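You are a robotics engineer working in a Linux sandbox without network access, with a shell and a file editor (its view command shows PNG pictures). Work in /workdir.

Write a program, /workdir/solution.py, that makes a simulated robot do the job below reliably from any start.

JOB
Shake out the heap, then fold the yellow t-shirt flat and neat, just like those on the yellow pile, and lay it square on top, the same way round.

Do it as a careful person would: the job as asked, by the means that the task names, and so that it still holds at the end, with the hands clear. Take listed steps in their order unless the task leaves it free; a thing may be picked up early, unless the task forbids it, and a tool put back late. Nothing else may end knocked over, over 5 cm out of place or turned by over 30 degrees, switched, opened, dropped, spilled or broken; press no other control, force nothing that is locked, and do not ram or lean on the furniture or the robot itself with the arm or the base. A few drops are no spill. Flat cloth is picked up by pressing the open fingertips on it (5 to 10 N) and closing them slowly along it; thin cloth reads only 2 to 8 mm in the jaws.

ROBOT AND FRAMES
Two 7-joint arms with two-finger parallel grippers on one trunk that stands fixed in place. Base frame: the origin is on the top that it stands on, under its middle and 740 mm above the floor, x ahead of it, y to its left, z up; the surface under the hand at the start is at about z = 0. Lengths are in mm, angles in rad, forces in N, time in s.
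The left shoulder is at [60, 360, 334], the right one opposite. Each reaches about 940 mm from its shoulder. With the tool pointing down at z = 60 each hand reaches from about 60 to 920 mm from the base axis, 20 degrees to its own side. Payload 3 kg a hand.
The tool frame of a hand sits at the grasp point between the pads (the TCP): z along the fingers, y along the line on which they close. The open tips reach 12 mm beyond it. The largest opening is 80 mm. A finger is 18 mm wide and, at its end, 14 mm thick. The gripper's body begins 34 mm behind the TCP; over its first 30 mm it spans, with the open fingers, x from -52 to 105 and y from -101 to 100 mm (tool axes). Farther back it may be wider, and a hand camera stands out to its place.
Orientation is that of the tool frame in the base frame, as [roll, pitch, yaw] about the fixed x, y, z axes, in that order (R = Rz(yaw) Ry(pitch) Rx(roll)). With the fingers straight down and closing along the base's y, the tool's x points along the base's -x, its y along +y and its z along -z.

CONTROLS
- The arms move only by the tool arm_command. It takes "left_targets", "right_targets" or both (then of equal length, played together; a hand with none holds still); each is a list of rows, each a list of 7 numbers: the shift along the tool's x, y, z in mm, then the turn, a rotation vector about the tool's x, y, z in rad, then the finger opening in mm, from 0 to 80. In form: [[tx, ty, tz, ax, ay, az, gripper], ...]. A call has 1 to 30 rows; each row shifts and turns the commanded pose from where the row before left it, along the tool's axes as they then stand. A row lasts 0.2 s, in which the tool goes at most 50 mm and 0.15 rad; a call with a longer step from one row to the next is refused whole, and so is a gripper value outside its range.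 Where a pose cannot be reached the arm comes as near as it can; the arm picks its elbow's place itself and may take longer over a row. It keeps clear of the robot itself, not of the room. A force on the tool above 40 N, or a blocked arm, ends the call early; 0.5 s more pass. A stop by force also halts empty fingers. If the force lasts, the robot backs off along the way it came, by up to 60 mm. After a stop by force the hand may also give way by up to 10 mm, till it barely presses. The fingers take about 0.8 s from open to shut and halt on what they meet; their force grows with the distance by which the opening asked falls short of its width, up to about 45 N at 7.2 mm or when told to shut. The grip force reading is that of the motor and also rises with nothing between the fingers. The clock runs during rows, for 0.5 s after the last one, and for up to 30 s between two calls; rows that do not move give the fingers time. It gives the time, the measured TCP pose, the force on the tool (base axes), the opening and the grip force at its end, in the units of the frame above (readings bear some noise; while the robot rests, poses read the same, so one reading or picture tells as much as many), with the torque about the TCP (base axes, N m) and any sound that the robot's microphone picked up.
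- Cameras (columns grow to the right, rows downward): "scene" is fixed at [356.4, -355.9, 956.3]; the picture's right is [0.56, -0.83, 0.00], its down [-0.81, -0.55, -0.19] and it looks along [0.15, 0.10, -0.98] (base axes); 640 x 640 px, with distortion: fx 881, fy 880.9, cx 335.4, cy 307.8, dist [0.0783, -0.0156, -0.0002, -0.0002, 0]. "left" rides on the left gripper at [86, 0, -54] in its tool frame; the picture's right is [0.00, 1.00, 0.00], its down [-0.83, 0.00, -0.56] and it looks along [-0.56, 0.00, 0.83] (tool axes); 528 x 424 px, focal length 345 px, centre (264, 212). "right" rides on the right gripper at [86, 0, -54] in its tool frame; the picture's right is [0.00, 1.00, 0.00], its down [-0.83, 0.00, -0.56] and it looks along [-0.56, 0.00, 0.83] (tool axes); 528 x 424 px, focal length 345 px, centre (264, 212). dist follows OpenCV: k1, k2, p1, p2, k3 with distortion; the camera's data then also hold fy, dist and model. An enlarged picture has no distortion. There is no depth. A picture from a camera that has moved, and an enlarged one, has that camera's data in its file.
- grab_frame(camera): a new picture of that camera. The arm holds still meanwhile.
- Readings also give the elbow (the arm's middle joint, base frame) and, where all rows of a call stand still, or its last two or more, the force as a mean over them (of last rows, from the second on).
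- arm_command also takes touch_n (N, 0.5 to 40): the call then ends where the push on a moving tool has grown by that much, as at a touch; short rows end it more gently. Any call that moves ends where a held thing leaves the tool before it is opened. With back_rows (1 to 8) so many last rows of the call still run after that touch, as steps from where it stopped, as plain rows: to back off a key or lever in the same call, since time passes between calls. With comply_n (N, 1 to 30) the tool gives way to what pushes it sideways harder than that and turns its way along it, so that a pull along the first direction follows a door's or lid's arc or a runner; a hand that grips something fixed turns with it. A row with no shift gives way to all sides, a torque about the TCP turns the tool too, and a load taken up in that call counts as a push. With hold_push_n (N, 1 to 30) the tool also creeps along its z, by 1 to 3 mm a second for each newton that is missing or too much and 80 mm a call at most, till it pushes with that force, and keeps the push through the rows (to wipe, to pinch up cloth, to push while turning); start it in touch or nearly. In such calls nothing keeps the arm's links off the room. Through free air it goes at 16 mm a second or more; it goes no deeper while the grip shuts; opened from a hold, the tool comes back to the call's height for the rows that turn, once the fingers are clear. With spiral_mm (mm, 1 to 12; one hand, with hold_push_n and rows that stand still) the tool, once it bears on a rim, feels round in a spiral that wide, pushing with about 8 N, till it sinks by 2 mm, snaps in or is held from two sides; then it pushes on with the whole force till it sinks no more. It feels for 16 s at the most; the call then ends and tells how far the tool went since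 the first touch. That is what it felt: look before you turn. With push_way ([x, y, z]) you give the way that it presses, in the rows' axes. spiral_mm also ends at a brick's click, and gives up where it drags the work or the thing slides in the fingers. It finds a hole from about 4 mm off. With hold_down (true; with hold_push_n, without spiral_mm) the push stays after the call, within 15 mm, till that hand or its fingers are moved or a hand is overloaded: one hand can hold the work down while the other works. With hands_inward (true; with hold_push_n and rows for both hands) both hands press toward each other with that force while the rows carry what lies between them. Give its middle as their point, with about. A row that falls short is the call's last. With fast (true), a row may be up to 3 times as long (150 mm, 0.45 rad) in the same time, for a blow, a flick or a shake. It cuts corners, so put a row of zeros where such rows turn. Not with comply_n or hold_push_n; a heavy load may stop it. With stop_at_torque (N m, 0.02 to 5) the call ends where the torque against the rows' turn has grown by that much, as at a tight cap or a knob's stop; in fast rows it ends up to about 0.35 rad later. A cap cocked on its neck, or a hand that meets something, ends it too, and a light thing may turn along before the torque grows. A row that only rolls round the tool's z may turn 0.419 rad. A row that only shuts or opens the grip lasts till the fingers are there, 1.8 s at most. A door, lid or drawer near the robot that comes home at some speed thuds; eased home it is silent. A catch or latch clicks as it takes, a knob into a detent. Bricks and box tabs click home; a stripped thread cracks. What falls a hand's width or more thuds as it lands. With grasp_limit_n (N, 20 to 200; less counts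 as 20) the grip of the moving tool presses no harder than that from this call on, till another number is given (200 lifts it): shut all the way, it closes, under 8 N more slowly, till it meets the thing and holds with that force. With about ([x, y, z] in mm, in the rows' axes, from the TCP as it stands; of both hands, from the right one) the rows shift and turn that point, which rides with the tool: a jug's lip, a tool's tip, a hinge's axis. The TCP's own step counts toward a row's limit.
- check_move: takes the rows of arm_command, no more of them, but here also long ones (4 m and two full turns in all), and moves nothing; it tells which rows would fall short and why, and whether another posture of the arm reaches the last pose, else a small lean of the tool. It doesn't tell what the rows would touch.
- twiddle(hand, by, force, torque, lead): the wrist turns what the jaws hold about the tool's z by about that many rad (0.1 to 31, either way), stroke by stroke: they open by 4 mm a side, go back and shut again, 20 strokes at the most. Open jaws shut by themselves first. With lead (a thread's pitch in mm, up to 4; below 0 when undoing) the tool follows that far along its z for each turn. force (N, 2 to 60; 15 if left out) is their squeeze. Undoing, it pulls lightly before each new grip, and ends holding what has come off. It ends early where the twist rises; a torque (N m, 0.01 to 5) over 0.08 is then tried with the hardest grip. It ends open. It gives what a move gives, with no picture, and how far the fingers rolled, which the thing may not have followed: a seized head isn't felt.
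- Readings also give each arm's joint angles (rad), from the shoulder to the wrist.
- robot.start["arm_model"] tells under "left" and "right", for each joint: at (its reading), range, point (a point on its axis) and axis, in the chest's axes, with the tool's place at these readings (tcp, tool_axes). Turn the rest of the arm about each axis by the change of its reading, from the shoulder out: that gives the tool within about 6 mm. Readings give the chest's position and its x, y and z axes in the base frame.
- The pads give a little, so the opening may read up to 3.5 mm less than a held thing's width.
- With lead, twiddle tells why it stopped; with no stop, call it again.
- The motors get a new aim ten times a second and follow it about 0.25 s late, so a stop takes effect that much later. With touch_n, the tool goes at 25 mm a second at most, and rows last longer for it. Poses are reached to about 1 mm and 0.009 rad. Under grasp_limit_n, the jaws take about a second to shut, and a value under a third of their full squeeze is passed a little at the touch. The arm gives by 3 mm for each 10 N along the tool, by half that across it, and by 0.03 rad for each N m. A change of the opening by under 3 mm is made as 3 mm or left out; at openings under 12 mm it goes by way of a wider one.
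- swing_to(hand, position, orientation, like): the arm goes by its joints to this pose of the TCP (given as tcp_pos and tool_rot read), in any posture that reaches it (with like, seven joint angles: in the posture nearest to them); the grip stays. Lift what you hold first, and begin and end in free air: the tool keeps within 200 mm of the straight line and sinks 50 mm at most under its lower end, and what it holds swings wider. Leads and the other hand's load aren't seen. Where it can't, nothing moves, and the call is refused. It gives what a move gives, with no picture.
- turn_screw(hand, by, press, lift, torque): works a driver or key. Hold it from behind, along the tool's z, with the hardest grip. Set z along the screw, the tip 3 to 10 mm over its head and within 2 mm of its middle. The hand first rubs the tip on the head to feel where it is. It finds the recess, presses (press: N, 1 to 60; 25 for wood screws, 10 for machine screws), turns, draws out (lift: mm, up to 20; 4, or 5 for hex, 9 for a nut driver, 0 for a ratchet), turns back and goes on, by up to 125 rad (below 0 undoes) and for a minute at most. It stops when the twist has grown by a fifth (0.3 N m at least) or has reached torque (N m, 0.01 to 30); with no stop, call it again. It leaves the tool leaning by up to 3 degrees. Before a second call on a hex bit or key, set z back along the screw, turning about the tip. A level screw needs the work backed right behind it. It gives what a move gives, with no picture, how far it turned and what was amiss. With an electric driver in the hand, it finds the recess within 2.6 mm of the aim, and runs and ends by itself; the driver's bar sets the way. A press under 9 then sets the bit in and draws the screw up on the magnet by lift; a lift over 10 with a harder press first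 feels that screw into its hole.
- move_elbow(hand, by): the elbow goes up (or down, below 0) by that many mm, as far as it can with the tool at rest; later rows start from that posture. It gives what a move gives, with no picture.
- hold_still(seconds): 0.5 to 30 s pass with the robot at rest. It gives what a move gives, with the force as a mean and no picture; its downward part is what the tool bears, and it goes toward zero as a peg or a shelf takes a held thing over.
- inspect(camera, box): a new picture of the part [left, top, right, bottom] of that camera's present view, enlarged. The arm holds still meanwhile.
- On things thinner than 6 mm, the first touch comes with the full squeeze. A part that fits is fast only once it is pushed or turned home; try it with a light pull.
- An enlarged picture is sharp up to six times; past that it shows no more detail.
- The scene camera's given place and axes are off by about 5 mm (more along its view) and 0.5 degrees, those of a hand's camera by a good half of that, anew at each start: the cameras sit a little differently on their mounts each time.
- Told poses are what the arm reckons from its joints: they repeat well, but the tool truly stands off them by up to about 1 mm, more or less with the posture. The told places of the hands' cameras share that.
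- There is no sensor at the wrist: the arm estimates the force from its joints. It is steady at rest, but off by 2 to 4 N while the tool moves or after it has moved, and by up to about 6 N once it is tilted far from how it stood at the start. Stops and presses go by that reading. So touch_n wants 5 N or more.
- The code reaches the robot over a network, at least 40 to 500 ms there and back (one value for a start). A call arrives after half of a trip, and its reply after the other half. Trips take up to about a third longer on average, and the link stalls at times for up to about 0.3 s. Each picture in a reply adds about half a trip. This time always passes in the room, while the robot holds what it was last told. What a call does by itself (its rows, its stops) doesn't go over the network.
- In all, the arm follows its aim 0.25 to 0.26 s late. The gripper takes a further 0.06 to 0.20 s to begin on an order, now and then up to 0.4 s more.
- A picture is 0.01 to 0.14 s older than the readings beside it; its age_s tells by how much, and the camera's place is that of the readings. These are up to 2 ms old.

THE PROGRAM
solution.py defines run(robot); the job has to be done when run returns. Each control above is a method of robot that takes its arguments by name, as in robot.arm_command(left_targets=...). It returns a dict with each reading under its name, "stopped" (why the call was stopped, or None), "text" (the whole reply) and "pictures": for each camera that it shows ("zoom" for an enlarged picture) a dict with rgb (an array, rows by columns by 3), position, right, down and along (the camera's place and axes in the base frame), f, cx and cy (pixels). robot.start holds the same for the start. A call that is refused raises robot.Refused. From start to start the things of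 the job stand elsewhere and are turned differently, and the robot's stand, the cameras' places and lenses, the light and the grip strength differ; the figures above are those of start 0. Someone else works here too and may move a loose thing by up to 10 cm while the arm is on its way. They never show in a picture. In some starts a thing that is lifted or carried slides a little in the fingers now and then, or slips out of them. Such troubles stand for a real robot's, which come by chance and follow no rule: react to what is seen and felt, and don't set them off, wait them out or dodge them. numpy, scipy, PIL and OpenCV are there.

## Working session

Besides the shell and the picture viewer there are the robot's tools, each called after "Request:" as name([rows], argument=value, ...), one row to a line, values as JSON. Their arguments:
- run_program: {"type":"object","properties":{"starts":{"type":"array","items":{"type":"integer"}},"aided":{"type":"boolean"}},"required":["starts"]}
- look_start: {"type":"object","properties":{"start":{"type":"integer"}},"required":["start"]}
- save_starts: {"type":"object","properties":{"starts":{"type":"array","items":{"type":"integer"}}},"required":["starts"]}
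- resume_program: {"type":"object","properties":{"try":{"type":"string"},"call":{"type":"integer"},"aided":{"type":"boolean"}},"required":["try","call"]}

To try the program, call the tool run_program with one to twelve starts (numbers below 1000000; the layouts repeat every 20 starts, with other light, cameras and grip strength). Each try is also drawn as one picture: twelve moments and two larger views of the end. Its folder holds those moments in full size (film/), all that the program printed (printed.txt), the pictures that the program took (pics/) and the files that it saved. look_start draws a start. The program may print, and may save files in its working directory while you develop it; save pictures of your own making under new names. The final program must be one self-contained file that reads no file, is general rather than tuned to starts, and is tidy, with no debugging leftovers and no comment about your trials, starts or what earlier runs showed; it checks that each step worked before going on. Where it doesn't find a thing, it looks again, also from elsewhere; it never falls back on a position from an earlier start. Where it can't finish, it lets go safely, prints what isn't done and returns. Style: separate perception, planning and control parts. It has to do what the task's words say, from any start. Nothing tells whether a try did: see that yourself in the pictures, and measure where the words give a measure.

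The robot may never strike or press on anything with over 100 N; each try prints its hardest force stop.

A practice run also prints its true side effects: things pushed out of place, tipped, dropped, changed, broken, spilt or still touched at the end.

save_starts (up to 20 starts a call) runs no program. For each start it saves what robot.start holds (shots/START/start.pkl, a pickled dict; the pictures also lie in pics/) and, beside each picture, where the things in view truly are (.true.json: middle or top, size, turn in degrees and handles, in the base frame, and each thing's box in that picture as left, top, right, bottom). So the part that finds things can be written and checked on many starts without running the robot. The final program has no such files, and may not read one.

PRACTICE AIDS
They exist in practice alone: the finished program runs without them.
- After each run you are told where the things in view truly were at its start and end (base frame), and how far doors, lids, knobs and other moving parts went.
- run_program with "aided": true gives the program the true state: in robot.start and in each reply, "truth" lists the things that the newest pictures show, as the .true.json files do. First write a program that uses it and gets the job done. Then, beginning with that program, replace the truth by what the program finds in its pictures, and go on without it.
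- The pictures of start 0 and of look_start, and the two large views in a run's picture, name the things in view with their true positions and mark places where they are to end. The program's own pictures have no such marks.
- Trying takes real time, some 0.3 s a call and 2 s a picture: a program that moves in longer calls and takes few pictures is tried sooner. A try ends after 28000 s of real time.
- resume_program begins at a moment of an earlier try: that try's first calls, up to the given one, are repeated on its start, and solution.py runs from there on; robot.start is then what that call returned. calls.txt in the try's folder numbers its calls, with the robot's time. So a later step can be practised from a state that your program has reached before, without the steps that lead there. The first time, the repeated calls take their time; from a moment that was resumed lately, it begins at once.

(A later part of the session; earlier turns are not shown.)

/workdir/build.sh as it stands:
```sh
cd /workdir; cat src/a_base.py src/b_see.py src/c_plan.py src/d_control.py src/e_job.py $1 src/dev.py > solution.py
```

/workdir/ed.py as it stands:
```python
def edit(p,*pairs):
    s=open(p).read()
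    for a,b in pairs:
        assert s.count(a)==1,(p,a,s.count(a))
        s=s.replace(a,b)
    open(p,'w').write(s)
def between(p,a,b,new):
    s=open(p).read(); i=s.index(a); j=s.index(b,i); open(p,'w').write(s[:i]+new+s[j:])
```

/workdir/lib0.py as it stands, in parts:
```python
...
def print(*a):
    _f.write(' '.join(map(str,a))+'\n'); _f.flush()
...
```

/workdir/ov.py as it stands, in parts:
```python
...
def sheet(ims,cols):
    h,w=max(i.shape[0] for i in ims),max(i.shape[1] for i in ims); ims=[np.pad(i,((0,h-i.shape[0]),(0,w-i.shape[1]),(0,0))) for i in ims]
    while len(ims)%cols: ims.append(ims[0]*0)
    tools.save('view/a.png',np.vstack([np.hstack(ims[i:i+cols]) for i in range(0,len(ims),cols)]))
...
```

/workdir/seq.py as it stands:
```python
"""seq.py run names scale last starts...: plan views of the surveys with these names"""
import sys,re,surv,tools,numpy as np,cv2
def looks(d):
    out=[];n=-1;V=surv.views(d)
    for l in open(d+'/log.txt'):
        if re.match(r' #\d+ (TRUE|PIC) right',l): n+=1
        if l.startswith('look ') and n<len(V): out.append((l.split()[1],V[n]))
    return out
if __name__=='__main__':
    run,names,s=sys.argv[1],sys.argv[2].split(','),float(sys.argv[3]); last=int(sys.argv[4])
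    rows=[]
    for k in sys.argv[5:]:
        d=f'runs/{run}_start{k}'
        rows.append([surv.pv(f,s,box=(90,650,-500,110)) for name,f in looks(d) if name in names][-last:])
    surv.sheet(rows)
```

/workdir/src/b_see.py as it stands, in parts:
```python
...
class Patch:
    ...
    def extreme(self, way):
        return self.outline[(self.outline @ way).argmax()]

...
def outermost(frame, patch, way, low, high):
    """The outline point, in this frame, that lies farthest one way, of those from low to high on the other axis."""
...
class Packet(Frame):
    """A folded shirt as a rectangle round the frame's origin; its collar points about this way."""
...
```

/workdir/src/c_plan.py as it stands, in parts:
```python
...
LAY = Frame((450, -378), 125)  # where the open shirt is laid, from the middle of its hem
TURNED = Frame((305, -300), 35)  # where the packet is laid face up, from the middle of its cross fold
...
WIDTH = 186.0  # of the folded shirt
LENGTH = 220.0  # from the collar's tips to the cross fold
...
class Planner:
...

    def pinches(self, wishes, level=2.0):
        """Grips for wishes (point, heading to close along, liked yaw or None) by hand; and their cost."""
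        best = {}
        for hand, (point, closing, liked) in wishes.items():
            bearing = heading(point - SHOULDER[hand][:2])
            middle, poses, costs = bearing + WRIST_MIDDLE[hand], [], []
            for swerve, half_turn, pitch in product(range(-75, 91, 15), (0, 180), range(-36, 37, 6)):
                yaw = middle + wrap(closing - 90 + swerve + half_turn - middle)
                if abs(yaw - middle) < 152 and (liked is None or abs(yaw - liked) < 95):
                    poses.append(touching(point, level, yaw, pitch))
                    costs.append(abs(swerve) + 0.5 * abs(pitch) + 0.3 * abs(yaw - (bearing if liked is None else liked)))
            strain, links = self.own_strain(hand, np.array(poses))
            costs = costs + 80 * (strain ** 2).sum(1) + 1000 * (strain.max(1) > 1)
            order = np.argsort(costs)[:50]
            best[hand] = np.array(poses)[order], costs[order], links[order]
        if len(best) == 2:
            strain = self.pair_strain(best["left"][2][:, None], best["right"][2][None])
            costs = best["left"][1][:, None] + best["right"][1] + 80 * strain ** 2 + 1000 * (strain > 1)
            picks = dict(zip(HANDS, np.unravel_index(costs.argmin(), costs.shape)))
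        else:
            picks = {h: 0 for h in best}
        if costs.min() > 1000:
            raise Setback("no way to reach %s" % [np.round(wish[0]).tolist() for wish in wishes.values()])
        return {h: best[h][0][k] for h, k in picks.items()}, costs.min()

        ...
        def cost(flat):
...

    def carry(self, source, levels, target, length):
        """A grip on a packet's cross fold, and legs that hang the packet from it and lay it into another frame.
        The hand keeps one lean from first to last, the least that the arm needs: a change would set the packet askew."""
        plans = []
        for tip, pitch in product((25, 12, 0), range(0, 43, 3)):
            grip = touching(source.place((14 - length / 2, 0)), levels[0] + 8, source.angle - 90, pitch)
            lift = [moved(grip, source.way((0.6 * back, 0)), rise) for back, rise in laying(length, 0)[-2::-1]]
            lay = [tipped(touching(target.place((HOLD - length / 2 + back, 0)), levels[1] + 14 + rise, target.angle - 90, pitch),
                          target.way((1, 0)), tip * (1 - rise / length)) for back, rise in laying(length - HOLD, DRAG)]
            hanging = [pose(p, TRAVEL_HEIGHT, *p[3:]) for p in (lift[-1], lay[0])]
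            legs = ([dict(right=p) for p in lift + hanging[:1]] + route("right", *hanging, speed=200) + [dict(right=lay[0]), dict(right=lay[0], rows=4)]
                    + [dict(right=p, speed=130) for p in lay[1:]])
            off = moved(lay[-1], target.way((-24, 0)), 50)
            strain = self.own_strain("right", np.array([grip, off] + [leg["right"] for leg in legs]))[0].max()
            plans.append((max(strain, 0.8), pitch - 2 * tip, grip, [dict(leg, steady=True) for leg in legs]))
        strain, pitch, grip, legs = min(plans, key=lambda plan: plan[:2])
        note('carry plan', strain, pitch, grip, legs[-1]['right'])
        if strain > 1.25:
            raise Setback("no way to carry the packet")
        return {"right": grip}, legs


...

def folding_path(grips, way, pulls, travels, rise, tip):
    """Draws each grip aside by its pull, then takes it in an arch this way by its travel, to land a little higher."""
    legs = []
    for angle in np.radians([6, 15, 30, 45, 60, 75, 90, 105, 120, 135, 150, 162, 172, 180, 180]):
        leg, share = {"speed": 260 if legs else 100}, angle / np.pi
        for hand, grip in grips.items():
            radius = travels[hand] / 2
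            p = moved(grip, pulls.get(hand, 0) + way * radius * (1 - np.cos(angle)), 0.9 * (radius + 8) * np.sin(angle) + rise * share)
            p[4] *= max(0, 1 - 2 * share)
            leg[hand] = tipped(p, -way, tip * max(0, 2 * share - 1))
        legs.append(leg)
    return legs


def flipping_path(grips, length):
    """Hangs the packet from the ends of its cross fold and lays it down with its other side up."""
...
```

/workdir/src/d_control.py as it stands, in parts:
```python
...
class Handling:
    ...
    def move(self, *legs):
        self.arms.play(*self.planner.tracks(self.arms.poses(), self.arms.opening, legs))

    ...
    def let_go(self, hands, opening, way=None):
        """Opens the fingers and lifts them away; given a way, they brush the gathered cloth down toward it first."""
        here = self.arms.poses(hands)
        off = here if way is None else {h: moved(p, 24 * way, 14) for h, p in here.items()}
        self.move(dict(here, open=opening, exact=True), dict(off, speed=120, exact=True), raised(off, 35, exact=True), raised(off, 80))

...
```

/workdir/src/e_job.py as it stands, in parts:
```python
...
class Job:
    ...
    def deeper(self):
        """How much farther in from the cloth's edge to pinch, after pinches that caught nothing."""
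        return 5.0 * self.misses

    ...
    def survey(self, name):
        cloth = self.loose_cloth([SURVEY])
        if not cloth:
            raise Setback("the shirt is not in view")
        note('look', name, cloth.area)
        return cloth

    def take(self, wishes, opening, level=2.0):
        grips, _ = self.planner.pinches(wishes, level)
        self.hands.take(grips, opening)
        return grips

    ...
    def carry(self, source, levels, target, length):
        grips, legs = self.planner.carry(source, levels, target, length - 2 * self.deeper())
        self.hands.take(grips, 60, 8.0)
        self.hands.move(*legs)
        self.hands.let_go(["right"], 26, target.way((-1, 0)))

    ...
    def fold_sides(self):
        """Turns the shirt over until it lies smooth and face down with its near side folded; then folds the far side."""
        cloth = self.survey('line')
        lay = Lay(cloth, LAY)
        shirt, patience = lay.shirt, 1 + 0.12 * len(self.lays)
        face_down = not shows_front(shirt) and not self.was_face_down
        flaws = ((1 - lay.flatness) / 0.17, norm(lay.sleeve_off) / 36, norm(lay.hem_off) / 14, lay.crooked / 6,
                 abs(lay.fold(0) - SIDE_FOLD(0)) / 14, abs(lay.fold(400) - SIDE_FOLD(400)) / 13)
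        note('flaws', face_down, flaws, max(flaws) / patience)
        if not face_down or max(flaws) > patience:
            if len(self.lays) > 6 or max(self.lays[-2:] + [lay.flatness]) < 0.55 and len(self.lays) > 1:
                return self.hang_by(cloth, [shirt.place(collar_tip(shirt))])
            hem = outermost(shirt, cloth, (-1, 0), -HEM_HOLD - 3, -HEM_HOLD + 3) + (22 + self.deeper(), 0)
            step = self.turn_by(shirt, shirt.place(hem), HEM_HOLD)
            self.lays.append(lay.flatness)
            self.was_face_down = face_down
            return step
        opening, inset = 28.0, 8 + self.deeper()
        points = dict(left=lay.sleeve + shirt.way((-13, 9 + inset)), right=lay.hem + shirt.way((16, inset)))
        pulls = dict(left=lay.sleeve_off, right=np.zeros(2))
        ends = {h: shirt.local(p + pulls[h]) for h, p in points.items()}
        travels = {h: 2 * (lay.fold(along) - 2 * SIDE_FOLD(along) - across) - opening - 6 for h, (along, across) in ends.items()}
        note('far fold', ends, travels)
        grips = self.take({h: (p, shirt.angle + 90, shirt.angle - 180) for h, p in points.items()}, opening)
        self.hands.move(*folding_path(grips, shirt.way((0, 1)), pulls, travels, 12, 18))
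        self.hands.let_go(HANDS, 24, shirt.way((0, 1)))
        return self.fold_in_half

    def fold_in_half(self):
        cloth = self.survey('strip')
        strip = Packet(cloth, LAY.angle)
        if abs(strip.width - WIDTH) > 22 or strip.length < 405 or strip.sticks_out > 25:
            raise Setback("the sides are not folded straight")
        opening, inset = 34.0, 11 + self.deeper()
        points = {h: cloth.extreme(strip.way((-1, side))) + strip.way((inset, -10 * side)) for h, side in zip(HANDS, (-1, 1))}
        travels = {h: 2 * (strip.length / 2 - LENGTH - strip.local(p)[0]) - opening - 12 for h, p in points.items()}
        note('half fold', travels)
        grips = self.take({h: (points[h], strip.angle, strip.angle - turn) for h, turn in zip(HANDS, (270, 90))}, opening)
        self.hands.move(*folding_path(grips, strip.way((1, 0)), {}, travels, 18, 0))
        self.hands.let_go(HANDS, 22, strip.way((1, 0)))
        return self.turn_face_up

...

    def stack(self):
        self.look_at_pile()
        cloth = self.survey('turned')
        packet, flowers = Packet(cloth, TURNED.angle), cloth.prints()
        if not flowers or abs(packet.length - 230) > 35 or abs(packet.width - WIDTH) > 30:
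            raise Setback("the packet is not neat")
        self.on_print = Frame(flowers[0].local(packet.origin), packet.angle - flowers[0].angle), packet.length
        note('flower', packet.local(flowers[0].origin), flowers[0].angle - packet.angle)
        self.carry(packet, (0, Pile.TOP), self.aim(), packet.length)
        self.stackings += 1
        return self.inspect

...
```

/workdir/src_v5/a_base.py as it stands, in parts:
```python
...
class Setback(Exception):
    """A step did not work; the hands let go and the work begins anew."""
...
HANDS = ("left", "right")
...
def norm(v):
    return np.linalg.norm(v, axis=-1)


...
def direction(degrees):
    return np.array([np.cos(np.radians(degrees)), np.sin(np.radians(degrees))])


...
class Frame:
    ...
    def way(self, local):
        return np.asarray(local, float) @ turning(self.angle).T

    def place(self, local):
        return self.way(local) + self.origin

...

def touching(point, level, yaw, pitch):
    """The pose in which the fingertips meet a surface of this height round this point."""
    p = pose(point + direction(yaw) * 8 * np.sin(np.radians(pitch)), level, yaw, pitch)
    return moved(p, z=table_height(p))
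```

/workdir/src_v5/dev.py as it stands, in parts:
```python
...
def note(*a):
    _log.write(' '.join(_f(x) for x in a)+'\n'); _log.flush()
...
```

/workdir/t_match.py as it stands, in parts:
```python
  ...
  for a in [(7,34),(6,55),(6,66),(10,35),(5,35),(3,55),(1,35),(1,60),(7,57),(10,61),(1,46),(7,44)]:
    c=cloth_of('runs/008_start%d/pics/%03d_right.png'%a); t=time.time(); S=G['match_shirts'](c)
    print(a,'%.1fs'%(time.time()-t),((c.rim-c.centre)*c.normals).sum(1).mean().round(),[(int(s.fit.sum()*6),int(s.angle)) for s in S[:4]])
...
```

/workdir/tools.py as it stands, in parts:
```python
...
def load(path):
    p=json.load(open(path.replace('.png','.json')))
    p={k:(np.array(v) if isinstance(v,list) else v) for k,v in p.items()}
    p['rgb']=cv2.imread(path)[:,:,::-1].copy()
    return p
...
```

View /workdir/view/a.png

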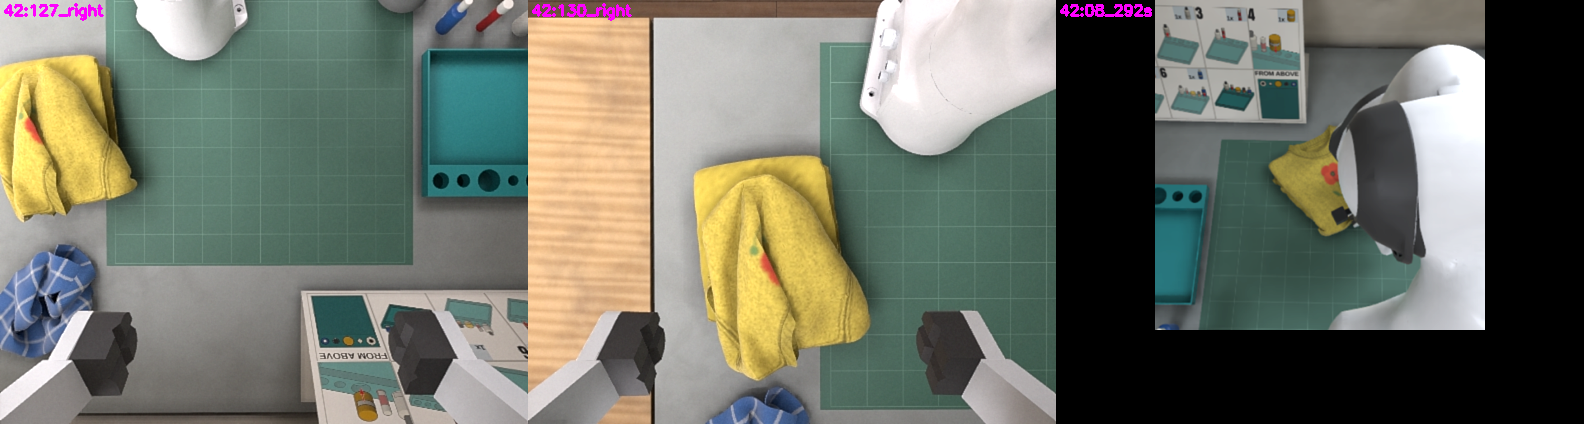

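```bash
cd /workdir; for s in 40 41 42 45; do echo == $s; awk '/STEP fold_in_half/{p=1} /STEP stack/{p=0} p' runs/020_start$s/log.txt | grep -E "PUSH|grips|TRUE|packet" | sed -E 's/ q3=[^ ]* e\[[^]]*\]//g' | cut -c1-200; done; for s in 43 44 46 50; do echo == $s; awk '/STEP fold_in_half/{p=1} /STEP begin/{p=0} p' runs/020_start$s/log.txt | tail -7| cut -c1-330; done
```

```text
== 40
 #113 TRUE right [[498 -335 23] [429 -356 6.00] [291 -81 16.00] [232 -131 37]] [205 -39 2.00] 0.48 41 box [[140 -98 6.00] [393 -406 5.00] [523 -321 14.00] [277 -1.00 3.00]]
packet [323 -199] 127 size 423 164 out 15.74 full 1.01
grips {left:[507 -316 16.90 -98 -24 0.00] right:[391 -392 15.90 52 -12.00 0.00]}
 #115 t=378.6/2811 PUSH l[508 -314 19.00] w33.7 F[1, 3, 6] r[390 -394 15.10] w34.0 F[1, -1, 5] 
 #117 t=382.1/2847 PUSH l[507 -315 18.80] w3.4 F[-2, 2, 4] 
 #123 TRUE right [[236 -7.00 11.00] [202 -72 13.00] [296 -83 13.00] [240 -130 20]] [211 -41 2.00] 0.26 40 box [[145 -99 5.00] [264 -253 21] [386 -150 22] [249 1.00 24]]
look packet 37157
packet [261 -119] 134 size 217 182 out 10.28 full 0.94
grips {left:[384 -134 16.90 -136 -24 0.00] right:[277 -239 16.90 29 24 0.00]}
 #125 t=413.5/3040 PUSH l[384 -135 17.30] w45.9 F[1, -1, 3] r[278 -239 22] w45.9 F[1, 2, 6] 
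 #126 t=419.8/3134 PUSH l[384 -136 14.80] w2.0 F[-2, 2, 7] r[277 -240 22] w7.5 F[0, 3, 6] 
== 41
 #96 TRUE right [[498 -337 23] [444 -381 19.00] [321 -101 8.00] [254 -122 29]] [191 -70 2.00] 0.53 33 box [[140 -97 2.00] [418 -430 11.00] [541 -312 2.00] [286 -16.00 10.00]]
packet [329 -208] 131 size 426 190 out 7.73 full 0.97
grips {left:[523 -306 16.48 -79 -18.00 0.00] right:[408 -414 16.48 56 -18.00 0.00]}
 #98 t=304.1/2218 PUSH l[525 -307 17.70] w34.4 F[1, 2, 4] r[405 -414 18.80] w33.7 F[1, -1, 2] 
 #99 t=306.5/2241 PUSH l[525 -308 17.50] w2.5 F[0, 3, 6] r[406 -414 16.20] w2.2 F[0, 1, 6] 
 #104 TRUE right [[236 -49 36] [189 -100 30] [324 -100 6.00] [255 -126 26]] [193 -72 2.00] 0.26 52 box [[143 -101 2.00] [268 -273 14.00] [400 -141 5.00] [283 -15.00 29]]
look packet 39695
packet [261 -130] 133 size 212 199 out 4.08 full 0.94
grips {left:[388 -141 16.48 -137 -18.00 0.00] right:[267 -254 16.90 28 24 0.00]}
 #106 t=330.9/2381 PUSH l[387 -140 19.10] w46.1 F[1, 2, 4] r[268 -254 22] w45.5 F[0, 0, 6] 
 #107 t=337.2/2480 PUSH l[386 -141 18.70] w6.1 F[0, 1, 6] r[268 -254 23] w7.4 F[0, -2, 7] 
== 42
 #69 TRUE right [[467 -344 17.00] [424 -354 12.00] [279 -62 12.00] [234 -104 21]] [190 -23 2.00] 0.50 37 box [[125 -82 15.00] [378 -406 9.00] [507 -313 13.00] [224 19.00 2.00]]
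packet [309 -192] 127 size 429 174 out 7.46 full 0.98
grips {left:[492 -313 16.90 -128 -24 0.00] right:[377 -393 15.17 37 6.00 0.00]}
 #71 t=222.8/1573 PUSH l[494 -310 19.00] w34.1 F[0, 1, 5] r[375 -392 18.70] w33.7 F[0, 1, 4] 
 #72 t=224.7/1595 PUSH l[494 -312 18.90] w2.9 F[0, -1, 7] r[375 -391 17.40] w2.9 F[-1, 0, 4] 
 #77 TRUE right [[219 -13.00 6.00] [194 -58 10.00] [284 -68 10.00] [238 -114 18.00]] [196 -27 2.00] 0.26 38 box [[131 -86 14.00] [254 -244 21] [385 -145 6.00] [232 15.00 2.00]]
look packet 38173
packet [252 -114] 125 size 223 179 out 5.61 full 0.96
grips {left:[372 -151 16.48 -145 -18.00 0.00] right:[253 -236 16.90 20 24 0.00]}
 #79 t=252.7/1755 PUSH l[373 -151 22] w46.0 F[0, -1, 6] r[256 -235 22] w45.9 F[0, -2, 7] 
 #80 t=259.6/1867 PUSH l[372 -152 22] w3.4 F[-1, -1, 6] r[256 -235 23] w6.2 F[2, 2, 6] 
== 45
 #70 TRUE right [[488 -344 23] [431 -347 13.00] [269 -61 11.00] [231 -125 17.00]] [193 -46 2.00] 0.50 32 box [[125 -102 8.00] [389 -415 6.00] [512 -320 12.00] [269 -2.00 14.00]]
packet [318 -201] 130 size 433 180 out 8.45 full 0.97
grips {left:[497 -319 16.48 -110 -18.00 0.00] right:[386 -404 15.17 40 -6.00 0.00]}
 #72 t=224.2/1587 PUSH l[496 -318 19.50] w33.8 F[0, 0, 4] r[387 -404 15.50] w33.8 F[0, 0, 4] 
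 #73 t=230.8/1663 PUSH l[495 -320 19.00] w2.9 F[0, 1, 6] r[388 -403 15.60] w3.8 F[0, -1, 6] 
 #78 TRUE right [[207 -17.00 3.00] [174 -104 13.00] [275 -66 5.00] [237 -132 16.00]] [201 -51 2.00] 0.27 37 box [[132 -108 6.00] [251 -262 20] [387 -141 11.00] [271 -5.00 1.00]]
look packet 40816
packet [248 -121] 130 size 224 197 out 3.17 full 0.92
grips {left:[378 -144 16.90 -140 -24 0.00] right:[252 -249 17.15 25 30 0.00]}
 #80 t=255.8/1803 PUSH l[381 -144 17.60] w46.1 F[0, 0, 4] r[255 -247 22] w46.1 F[0, 2, 7] 
 #81 t=262.4/1911 PUSH l[380 -145 15.30] w1.9 F[-1, 1, 7] r[254 -248 22] w6.5 F[0, 1, 6] 
== 43
  plan 18 strain [0.00 0.42 1.36 0.80 0.00 0.00 0.40] at 16 lean [6.34 13.41]
SETBACK no room for the arms
 #109 t=341.1/2387  l[479 230 420] w39.8 F[2, 0, -1] q3=-0.2 e[32 403 657] r[430 -240 500] w39.8 F[0, 1, -2] q3=0.2 e[96 -344 658] 
  plan 1 strain [0.00 0.00 0.00 0.00 0.00 0.00 0.00] at 0 lean [0.00 0.00]
 #110 t=342.1/2388  l[479 230 420] w39.8 F[2, 0, -1] q3=-0.2 e[32 403 657] r[430 -240 500] w39.8 F[0, 1, -2] q3=0.2 e[96 -344 658] 
  plan 1 strain [0.00 0.00 0.00 0.00 0.00 0.00 0.00] at 0 lean [0.00 0.00]
 #111 t=343.1/2389  l[479 230 420] w39.8 F[2, 0, -1] q3=-0.2 e[32 403 657] r[430 -240 500] w39.8 F[0, 1, -1] q3=0.2 e[96 -344 658] 
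== 44
 #87 t=277.8/2112  l[503 -285 57] w33.8 F[0, 0, 0] q3=0.4 e[286 136 407] r[370 -388 47] w34.4 F[0, 0, 0] q3=0.6 e[193 -394 630]  left hand out of reach, approached as far as the arm can: row 17 (row 17: the arm would meet the other arm; short by 11.0 mm and 0.035 rad)
SETBACK the left hand fell short
 #88 t=279.0/2114  l[502 -286 58] w40.0 F[0, 0, 0] q3=0.4 e[286 136 407] r[370 -388 47] w40.3 F[0, -1, 0] q3=0.6 e[194 -394 630] 
  plan 1 strain [0.00 0.15 0.32 0.67 0.00 0.00 0.35] at 0 lean [3.29 9.79]
 #89 t=280.1/2115  l[502 -286 117] w40.0 F[0, 0, 1] q3=0.4 e[287 146 432] r[369 -388 107] w40.3 F[-1, 1, 0] q3=0.5 e[105 -344 657] 
  plan 4 strain [0.00 0.14 0.38 0.28 0.00 0.00 0.22] at 0 lean [7.67 4.56]
 #90 t=282.1/2117  l[501 -285 370] w40.0 F[-2, 0, 2] q3=0.5 e[255 189 533] r[370 -388 370] w40.3 F[0, 1, 0] q3=0.3 e[-56 -266 625] 
== 46
 #100 t=309.8/2212  l[513 -303 36] w34.0 F[-2, 0, 1] q3=0.6 e[310 155 379] r[382 -403 38] w33.8 F[-2, -2, -3] q3=-0.1 e[207 -347 625] stopped in row 16 (left hand): the arm was blocked (arm near the other arm); the commanded pose is now the mea left hand out of reach, approached as far as the arm can: row 16 (row 16: the arm wou
SETBACK stopped in row 16 (left hand): the arm was blocked (arm near the other arm); the commanded pose is now the measured one
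 #101 t=311.1/2215  l[513 -303 36] w40.0 F[-1, 0, 2] q3=0.6 e[310 155 379] r[382 -403 39] w39.8 F[-2, -2, -3] q3=-0.1 e[207 -347 625] 
  plan 1 strain [0.00 0.00 0.22 0.32 0.00 0.00 0.31] at 0 lean [5.63 7.32]
 #102 t=312.5/2217  l[513 -303 96] w40.0 F[0, 1, 1] q3=0.6 e[306 168 429] r[381 -403 98] w39.8 F[-1, 0, -4] q3=-0.5 e[122 -380 654] 
  plan 4 strain [0.00 0.00 0.00 0.10 0.00 0.00 0.11] at 0 lean [2.59 3.14]
 #103 t=314.7/2219  l[512 -302 370] w40.0 F[0, 0, 1] q3=0.7 e[267 206 534] r[381 -403 370] w39.8 F[-1, -3, -5] q3=-0.3 e[-73 -398 630] 
== 50
 #145 t=451.3/3320  l[289 -34 78] w2.4 F[0, 0, -2] q3=1.0 e[247 299 595] r[184 -141 79] w3.1 F[-1, 0, 1] q3=0.0 e[102 -295 651] stopped in row 14 (left hand): the arm was blocked (arm near the other arm); the commanded pose is now the mea
SETBACK stopped in row 14 (left hand): the arm was blocked (arm near the other arm); the commanded pose is now the measured one
 #146 t=452.6/3336  l[288 -34 79] w40.5 F[0, 0, -2] q3=1.0 e[246 299 596] r[184 -141 79] w40.0 F[-1, 0, 2] q3=0.0 e[103 -294 651] 
  plan 1 strain [0.00 0.00 0.00 0.22 0.00 0.00 0.30] at 0 lean [2.38 1.25]
 #147 t=453.5/3343  l[289 -34 138] w40.5 F[0, -1, -2] q3=1.3 e[199 329 628] r[184 -142 139] w40.0 F[-1, 0, 0] q3=0.0 e[64 -354 661] 
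  plan 3 strain [0.00 0.00 0.00 0.00 0.00 0.00 0.19] at 0 lean [3.01 3.43]
 #148 t=455.8/3346  l[289 -34 369] w40.5 F[1, 0, -2] q3=2.3 e[151 474 626] r[185 -141 370] w40.0 F[-1, 0, 1] q3=-0.0 e[-21 -475 629] 
```

```bash
cd /workdir; for d in runs/017_start* runs/018* runs/019*; do if grep -q "carry plan" $d/log.txt; then echo == $d; grep -A5 "carry plan" $d/log.txt | grep -E "carry plan|PUSH" | sed -E 's/ q3=[^ ]* e\[[^]]*\]//g' | cut -c1-140; fi; done; python3 - <<'E'
import seq,glob
for d in sorted(glob.glob('runs/017_start*'))+glob.glob('runs/018*')+glob.glob('runs/019*'):
    L=[(n,f[-13:-10]) for n,f in seq.looks(d) if n in('packet','turned','stacked')]
    if L: print(d,L)
E
```

```text
== runs/017_start12
carry plan 0.80 6 [326 -202 21 36 6.00 0.00] [404 -355 27 179 5.44 -25]
 #102 t=311.3/2333 PUSH r[326 -204 21] w59.7 F[-1, 0, 4] 
 #103 t=314.3/2386 PUSH r[326 -204 20] w4.7 F[-1, 1, 8] 
carry plan 0.80 21 [408 -367 23 4.33 21 0.00] [107 -605 71 -68 18.95 27]
 #112 t=342.8/2634 PUSH r[406 -368 22] w60.1 F[1, -1, 4] 
 #113 t=345.1/2675 PUSH r[405 -369 21] w3.9 F[1, -2, 10] 
carry plan 0.80 24 [103 -596 65 -91 24 0.00] [107 -606 71 -67 22 27]
 #120 t=368.9/2889 PUSH r[102 -596 65] w60.1 F[0, 0, 2] 
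 #121 t=371.0/2914 PUSH r[103 -595 62] w3.1 F[-2, 1, 8] 
== runs/017_start13
carry plan 0.80 3 [324 -190 21 35 3.00 0.00] [404 -355 27 181 2.72 -25]
 #76 t=245.2/1820 PUSH r[324 -191 22] w60.0 F[-1, -1, 3] 
 #77 t=247.4/1861 PUSH r[324 -190 21] w5.7 F[-1, 0, 7] 
carry plan 0.80 27 [406 -366 23 1.82 27 0.00] [105 -589 71 -71 24 28]
 #86 t=274.6/2134 PUSH r[406 -367 24] w59.7 F[2, 0, 6] 
 #87 t=277.2/2180 PUSH r[405 -367 23] w4.6 F[2, -1, 8] 
== runs/017_start15
carry plan 0.83 6 [335 -200 21 41 6.00 0.00] [404 -362 27 179 5.44 -25]
 #94 t=317.7/2243 PUSH r[337 -201 19.90] w59.8 F[-1, 0, 6] 
 #95 t=320.9/2299 PUSH r[336 -201 18.50] w6.2 F[0, 3, 7] 
== runs/017_start20
carry plan 0.81 6 [326 -212 21 29 6.00 0.00] [404 -357 27 179 5.44 -25]
 #115 t=413.9/3182 PUSH r[325 -212 21] w60.2 F[0, 0, 3] 
 #116 t=420.8/3297 PUSH r[324 -212 19.90] w8.6 F[2, 1, 8] 
== runs/017_start21
carry plan 1.04 9 [318 -224 22 33 9.00 0.00] [404 -362 28 178 8.15 -25]
 #71 t=218.2/1483 PUSH r[317 -225 18.60] w59.5 F[0, 0, 9] 
 #72 t=220.1/1514 PUSH r[316 -226 19.40] w8.2 F[-1, -1, 8] 
== runs/017_start24
carry plan 0.82 6 [326 -202 21 36 6.00 0.00] [404 -360 27 179 5.44 -25]
 #135 t=446.1/3451 PUSH r[325 -202 21] w59.5 F[1, -1, 2] 
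 #136 t=448.7/3482 PUSH r[325 -202 19.50] w4.5 F[-3, 1, 8] 
runs/017_start12 [('packet', '130'), ('turned', '141'), ('stacked', '150'), ('stacked', '159')]
runs/017_start13 [('packet', '100'), ('turned', '112'), ('stacked', '122')]
runs/017_start15 [('packet', '123'), ('turned', '134')]
runs/017_start20 [('packet', '150'), ('turned', '163')]
runs/017_start21 [('packet', '092'), ('turned', '104')]
runs/017_start24 [('packet', '168'), ('turned', '180')]
runs/018_start21 [('packet', '097')]
runs/019_start21 [('packet', '097'), ('turned', '112')]
```

```bash
cd /workdir; python3 - <<'E'
import cv2,numpy as np,tools,ov
fs=['12/pics/130','12/pics/141','12/pics/150','12/pics/159','13/pics/100','13/pics/112','13/pics/122',None,'21/pics/092','21/pics/104','20/pics/150','20/pics/163']
ims=[]
for f in fs:
    if f is None: ims.append(ims[0]*0); continue
    p=tools.load('runs/017_start'+f+'_right.png'); r=p['rgb']; m=(r[...,0].astype(int)-r[...,2]>50)&(r[...,1].astype(int)-r[...,2]>40)
    n,lab,st,c=cv2.connectedComponentsWithStats(m.astype('u1')); k=1+np.argmin(np.linalg.norm(c[1:]-(264,212),axis=1)+1e4*(st[1:,4]<8000))
    im=cv2.getRectSubPix(r,(260,260),tuple(c[k])); im=cv2.resize(im,(390,390),interpolation=cv2.INTER_CUBIC); im=np.clip(im*(220./np.percentile(im[...,0],97)),0,255).astype('u1')
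    cv2.putText(im,f,(3,15),0,0.5,(255,0,255),2); ims.append(im)
ov.sheet(ims,4)
E
```

```text
(no output)
```

View /workdir/view/a.png

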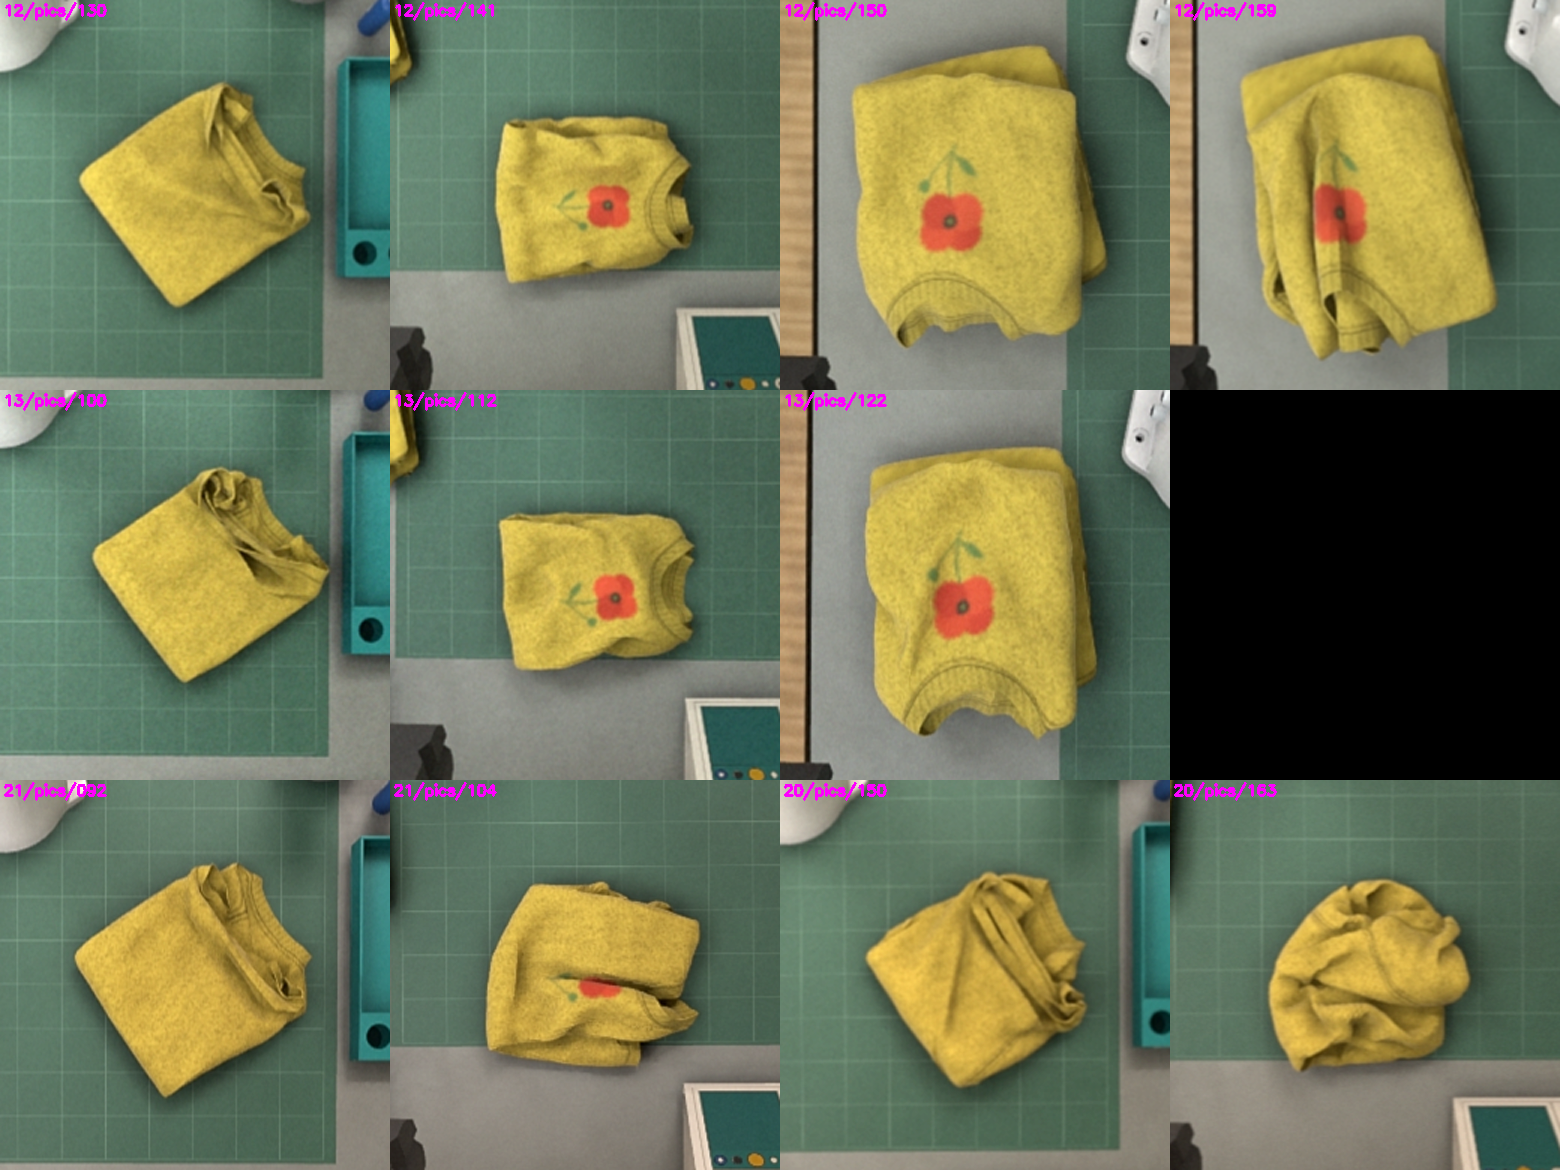

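```bash
cd /workdir; cp -r src src_v6; python3 - <<'E'
from ed import *
edit('src/c_plan.py',
('''    def pinches(self, wishes, level=2.0):
        """Grips for wishes (point, heading to close along, liked yaw or None) by hand; and their cost."""
''','''    def pinches(self, wishes, level=2.0, scoop=0.0):
        """Grips for wishes (point, heading to close along, liked yaw or None) by hand; and their cost.
        At a thick edge the heading points into the cloth, and the scoop angle sets the outer finger down on the table."""
'''),
("poses.append(touching(point, level, yaw, pitch))","poses.append(touching(point, level, yaw, pitch, scoop * direction(closing) @ direction(yaw + 90)))"),
("""grip = touching(source.place((14 - length / 2, 0)), levels[0] + 8, source.angle - 90, pitch)""",
 """grip = touching(source.place((inset - length / 2, 0)), levels[0] + 8, source.angle - 90, pitch, 9.0)"""),
("def carry(self, source, levels, target, length):","def carry(self, source, levels, target, length, inset):"),
("def folding_path(grips, way, pulls, travels, rise, tip):","def folding_path(grips, way, pulls, travels, rise, tip, arch):"),
("0.9 * (radius + 8) * np.sin(angle)","arch * (radius + 8) * np.sin(angle)"),
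("p[4] *= max(0, 1 - 2 * share)","p[4:] *= max(0, 1 - 2 * share)"),
)
edit('src/a_base.py',
("def touching(point, level, yaw, pitch):","def touching(point, level, yaw, pitch, roll=0.0):"),
("level, yaw, pitch)\n    return moved","level, yaw, pitch, roll)\n    return moved"),
)
edit('src/e_job.py',
("""    def take(self, wishes, opening, level=2.0):
        grips, _ = self.planner.pinches(wishes, level)""","""    def take(self, wishes, opening, level=2.0, scoop=0.0):
        grips, _ = self.planner.pinches(wishes, level, scoop)"""),
("pulls, travels, 12, 18))","pulls, travels, 12, 18, 0.9))"),
("length - 2 * self.deeper())","length, 18 + self.deeper())"),
)
between('src/e_job.py','        opening, inset = 34.0, 11 + self.deeper()','    def stack(self):','''        opening, inset = 48.0, 13 + self.deeper()
        acrosses = {h: side * (outermost(strip, cloth, (0, side), 150, 175)[1] * side - 15) for h, side in zip(HANDS, (-1, 1))}
        points = {h: outermost(strip, cloth, (1, 0), across - 3, across + 3) - (inset, 0) for h, across in acrosses.items()}
        travels = {h: 2 * (p[0] - strip.length / 2 + LENGTH) - opening + 8 for h, p in points.items()}
        note('half fold', points, travels)
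        grips = self.take({h: (strip.place(points[h]), strip.angle + 180, strip.angle - turn) for h, turn in zip(HANDS, (270, 90))}, opening, 4, 6)
        self.hands.move(*folding_path(grips, strip.way((-1, 0)), {}, travels, 20, 15, 0.65))
        self.hands.let_go(HANDS, 26, strip.way((-1, 0)))
        return self.turn_face_up

    def turn_face_up(self):
        cloth = self.survey('packet')
        packet = Packet(cloth, LAY.angle + 180)
        if abs(packet.length - LENGTH) > 30 or abs(packet.width - WIDTH) > 28:
            raise Setback("the shirt is not folded in half")
        points = {h: cloth.extreme(packet.way((-1, side))) + packet.way((13 + self.deeper(), -14 * side)) for h, side in zip(HANDS, (1, -1))}
        grips = self.take({h: (points[h], packet.angle, packet.angle + turn) for h, turn in zip(HANDS, (-90, 90))}, 50, 6, 7)
        self.hands.move(*flipping_path(grips, packet.length))
        self.hands.let_go(HANDS, 26, TURNED.way((-1, 0)))
        return self.stack

''')
E
cat x/back.py; cat t_back.py; python3 t_half.py | cut -c1-250 | tail -42
```

```text
def run(robot):
    job = Job(robot)
    job.look_at_pile()
    job.turn_face_up()
    job.stack()
    job.stackings = 5
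    job.inspect()
import numpy as np,cv2,mock,os,sys,time
os.system('sh build.sh'); os.chdir('/tmp')
G={}; exec(open('/workdir/solution.py').read(),G)
def patch(poly,fl=None):
    m=np.zeros((980,880),'u1'); cv2.fillPoly(m,[(np.array(poly)-G['MAP_ORIGIN']).astype('i4')],1)
    c=cv2.findContours(m,cv2.RETR_EXTERNAL,cv2.CHAIN_APPROX_NONE)[0][0]; P=G['Patch'](c,np.zeros((980,880,3),'u1')); P.prints=lambda least=0:[fl] if fl else []; return P
F=G['Frame']; T=G['TURNED']; R=np.array([(-1,-1),(1,-1),(1,1),(-1,1)])/2
for (pc,hd),(o,a,sz) in list(zip((((250,-575),7),((102,-553),11),((103,-566),-4),((190,-576),-10)),(((262,-139),123,(232,206)),((270,-118),127,(217,197)),((285,-125),120,(220,185)),((255,-130),130,(225,190)))))[:int(sys.argv[1])]:
  P=G['Pile'](pc,hd); P.hides=lambda *a:None; G['find_pile']=lambda p:P
  it=iter([patch(F(o,a).place(R*sz)),patch(T.place(R*sz+[113,0]),T)]); G['cloth_patches']=lambda *a,**k:[next(it)]
  G['note']=lambda *a:print(' '.join(G['_f'](x) for x in a)) if len(sys.argv)>2 or a[0] in('SETBACK','carry plan','grips') or (a[0]=='  plan' and max(a[3])>0.7) else None
  M=mock.Mock(verbose=len(sys.argv)>2); J=G['Job'](M); J.planner.pile=P; J.hands.clear(); J.turn_face_up(); J.stack()
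 [ 480  230  420  -30    0    0  381 -573  370    0    0    0]
 [ 480  230  420  -30    0    0  431 -469  435    0   17    0]
 [ 480  230  420  -30    0    0  448 -355  500    0   34    0]
 [ 480  230  420  -30    0    0  430 -240  500    0   34    0]]
     t=4.6 9 {'l': ([480, 230, 420], 'err 0', 'mar 0.80 j4', 'own 273', 'q3 -0.1'), 'r': ([430, -240, 500], 'err 0', 'mar 0.54 j4', 'own 214', 'q3 0.5')} gap (279, 7, 5, 5) jump 0.44
left [ 0.36 -0.38 -0.05  2.24 -0.02  1.28 -0.21] [[24.0, 378.0, 658.0], [396.0, 257.0, 627.0], [480.0, 230.0, 520.0]] right [[93.0, -330.0, 657.0], [474.0, -258.0, 720.0], [486.0, -240.0, 583.0]]
   SWING right [-0.3  -0.16  0.48  1.76  0.18  2.1   0.2 ] -> [ 0.11 -0.14  0.11  1.76  0.15  2.09  0.25]
look strip 76238
packet [327 -204] 125 size 427 181 out 6.28 full 0.99
half fold {left:[188 -78] right:[187 79]} {left:350 right:348}
grips {left:[284 -4.03 17.17 -130 -6.00 5.80] right:[156 -94 17.17 35 6.00 -6.00]}
  plan 17 strain [0.00 0.00 0.50 0.78 0.00 0.00 0.76] at 15 lean [9.95 9.34]
[[ 480  230  420  -30    0    0  389 -198  454    9   27   -1]
 [ 480  230  420  -30    0    0  300 -131  363   26   13   -4]
 [ 480  230  420  -30    0    0  156  -94  317   35    6   -6]
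 [ 449  167  386  -63   -2    2  156  -94  317   35    6   -6]
 [ 411  110  351  -97   -5    6  156  -94  317   35    6   -5]
 [ 367   57  317 -130   -9   12  156  -94  317   35    9   -4]
 [ 284   -4  212 -130  -12   16  156  -94  212   35   13   -4]
 [ 284   -2   78 -130   -9   14  157  -92   78   35   14   -5]
 [ 284   -3   23 -130   -6    6  156  -93   23   35    6   -6]]
BAD  t=10.5 17 {'l': ([284, -3, 23], 'err 0', 'mar 0.23 j4', 'own 212', 'q3 0.0'), 'r': ([156, -93, 23], 'err 0', 'mar 0.09 j4', 'own 124', 'q3 0.3')} gap (-18, 14, 2, 3) jump 1.00
left [ 1.15  0.41  0.02  2.57  1.    0.05 -2.09] [[142.0, 175.0, 590.0], [195.0, 42.0, 225.0], [283.0, 11.0, 122.0]] right [[150.0, -237.0, 623.0], [172.0, -150.0, 240.0], [159.0, -79.0, 122.0]]
BAD  t=12.0 5 {'l': ([284, -3, 23], 'err 0', 'mar 0.47 j4', 'own 239', 'q3 0.0'), 'r': ([156, -93, 23], 'err 0', 'mar 0.13 j4', 'own 124', 'q3 0.3')} gap (6, 3, 2, 3) jump 0.00
BAD  t=12.9 2 {'l': ([284, -3, 23], 'err 0', 'mar 0.47 j4', 'own 239', 'q3 0.0'), 'r': ([156, -93, 23], 'err 0', 'mar 0.14 j4', 'own 124', 'q3 0.3')} gap (6, 0, 2, 3) jump 0.00
  plan 15 strain [0.00 0.03 0.19 0.37 0.00 0.05 0.38] at 0 lean [23 30]
[[ 285   -5   30 -130  -11   11  157  -95   30   35   15   -2]
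 [ 297  -23   80 -130  -23   12  169 -113   80   35   24    0]
 [ 334  -76  127 -130  -25   12  206 -166  126   35   30    7]
 [ 384 -147  146 -130  -23   12  255 -237  145   35   29   17]
 [ 434 -219  133 -130  -19   10  305 -308  133   35   19   26]
 [ 470 -272   93 -130  -15    7  341 -361   93   35    7   30]
 [ 483 -290   53 -131  -12    4  354 -378   53   35    2   32]
 [ 484 -291   37 -131  -10    3  355 -380   37   35   -1   32]]
BAD  t=16.4 15 {'l': ([484, -291, 37], 'err 0', 'mar 0.48 j6', 'own 219', 'q3 -0.1'), 'r': ([355, -380, 37], 'err 0', 'mar 0.14 j4', 'own 82', 'q3 0.1')} gap (-43, 0, 2, 4) jump 0.78
left [ 1.    1.08 -0.05  1.16  0.28  0.81 -1.48] [[234.0, 94.0, 409.0], [437.0, -193.0, 234.0], [491.0, -274.0, 135.0]] right [[210.0, -403.0, 621.0], [359.0, -423.0, 258.0], [385.0, -424.0, 122.0]]
  plan 5 strain [0.00 0.71 0.00 0.00 0.00 0.02 0.13] at 2 lean [3.65 0.01]
[[ 484 -291   37 -131  -10    3  355 -380   37   35   -1   32]
 [ 497 -311   51 -131  -10    3  369 -400   51   35   -1   32]
 [ 497 -311  131 -131  -11    7  369 -400  131   35   -1   32]]
     t=17.9 5 {'l': ([497, -311, 131], 'err 0', 'mar 0.56 j2', 'own 339', 'q3 -0.1'), 'r': ([369, -400, 131], 'err 0', 'mar 0.32 j4', 'own 156', 'q3 0.1')} gap (93, 0, 5, 5) jump 0.17
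left [ 1.    0.97 -0.06  1.13  0.26  0.89 -1.44] [[229.0, 103.0, 444.0], [444.0, -201.0, 320.0], [501.0, -288.0, 229.0]] right [[126.0, -379.0, 653.0], [366.0, -451.0, 350.0], [398.0, -444.0, 216.0]]
```

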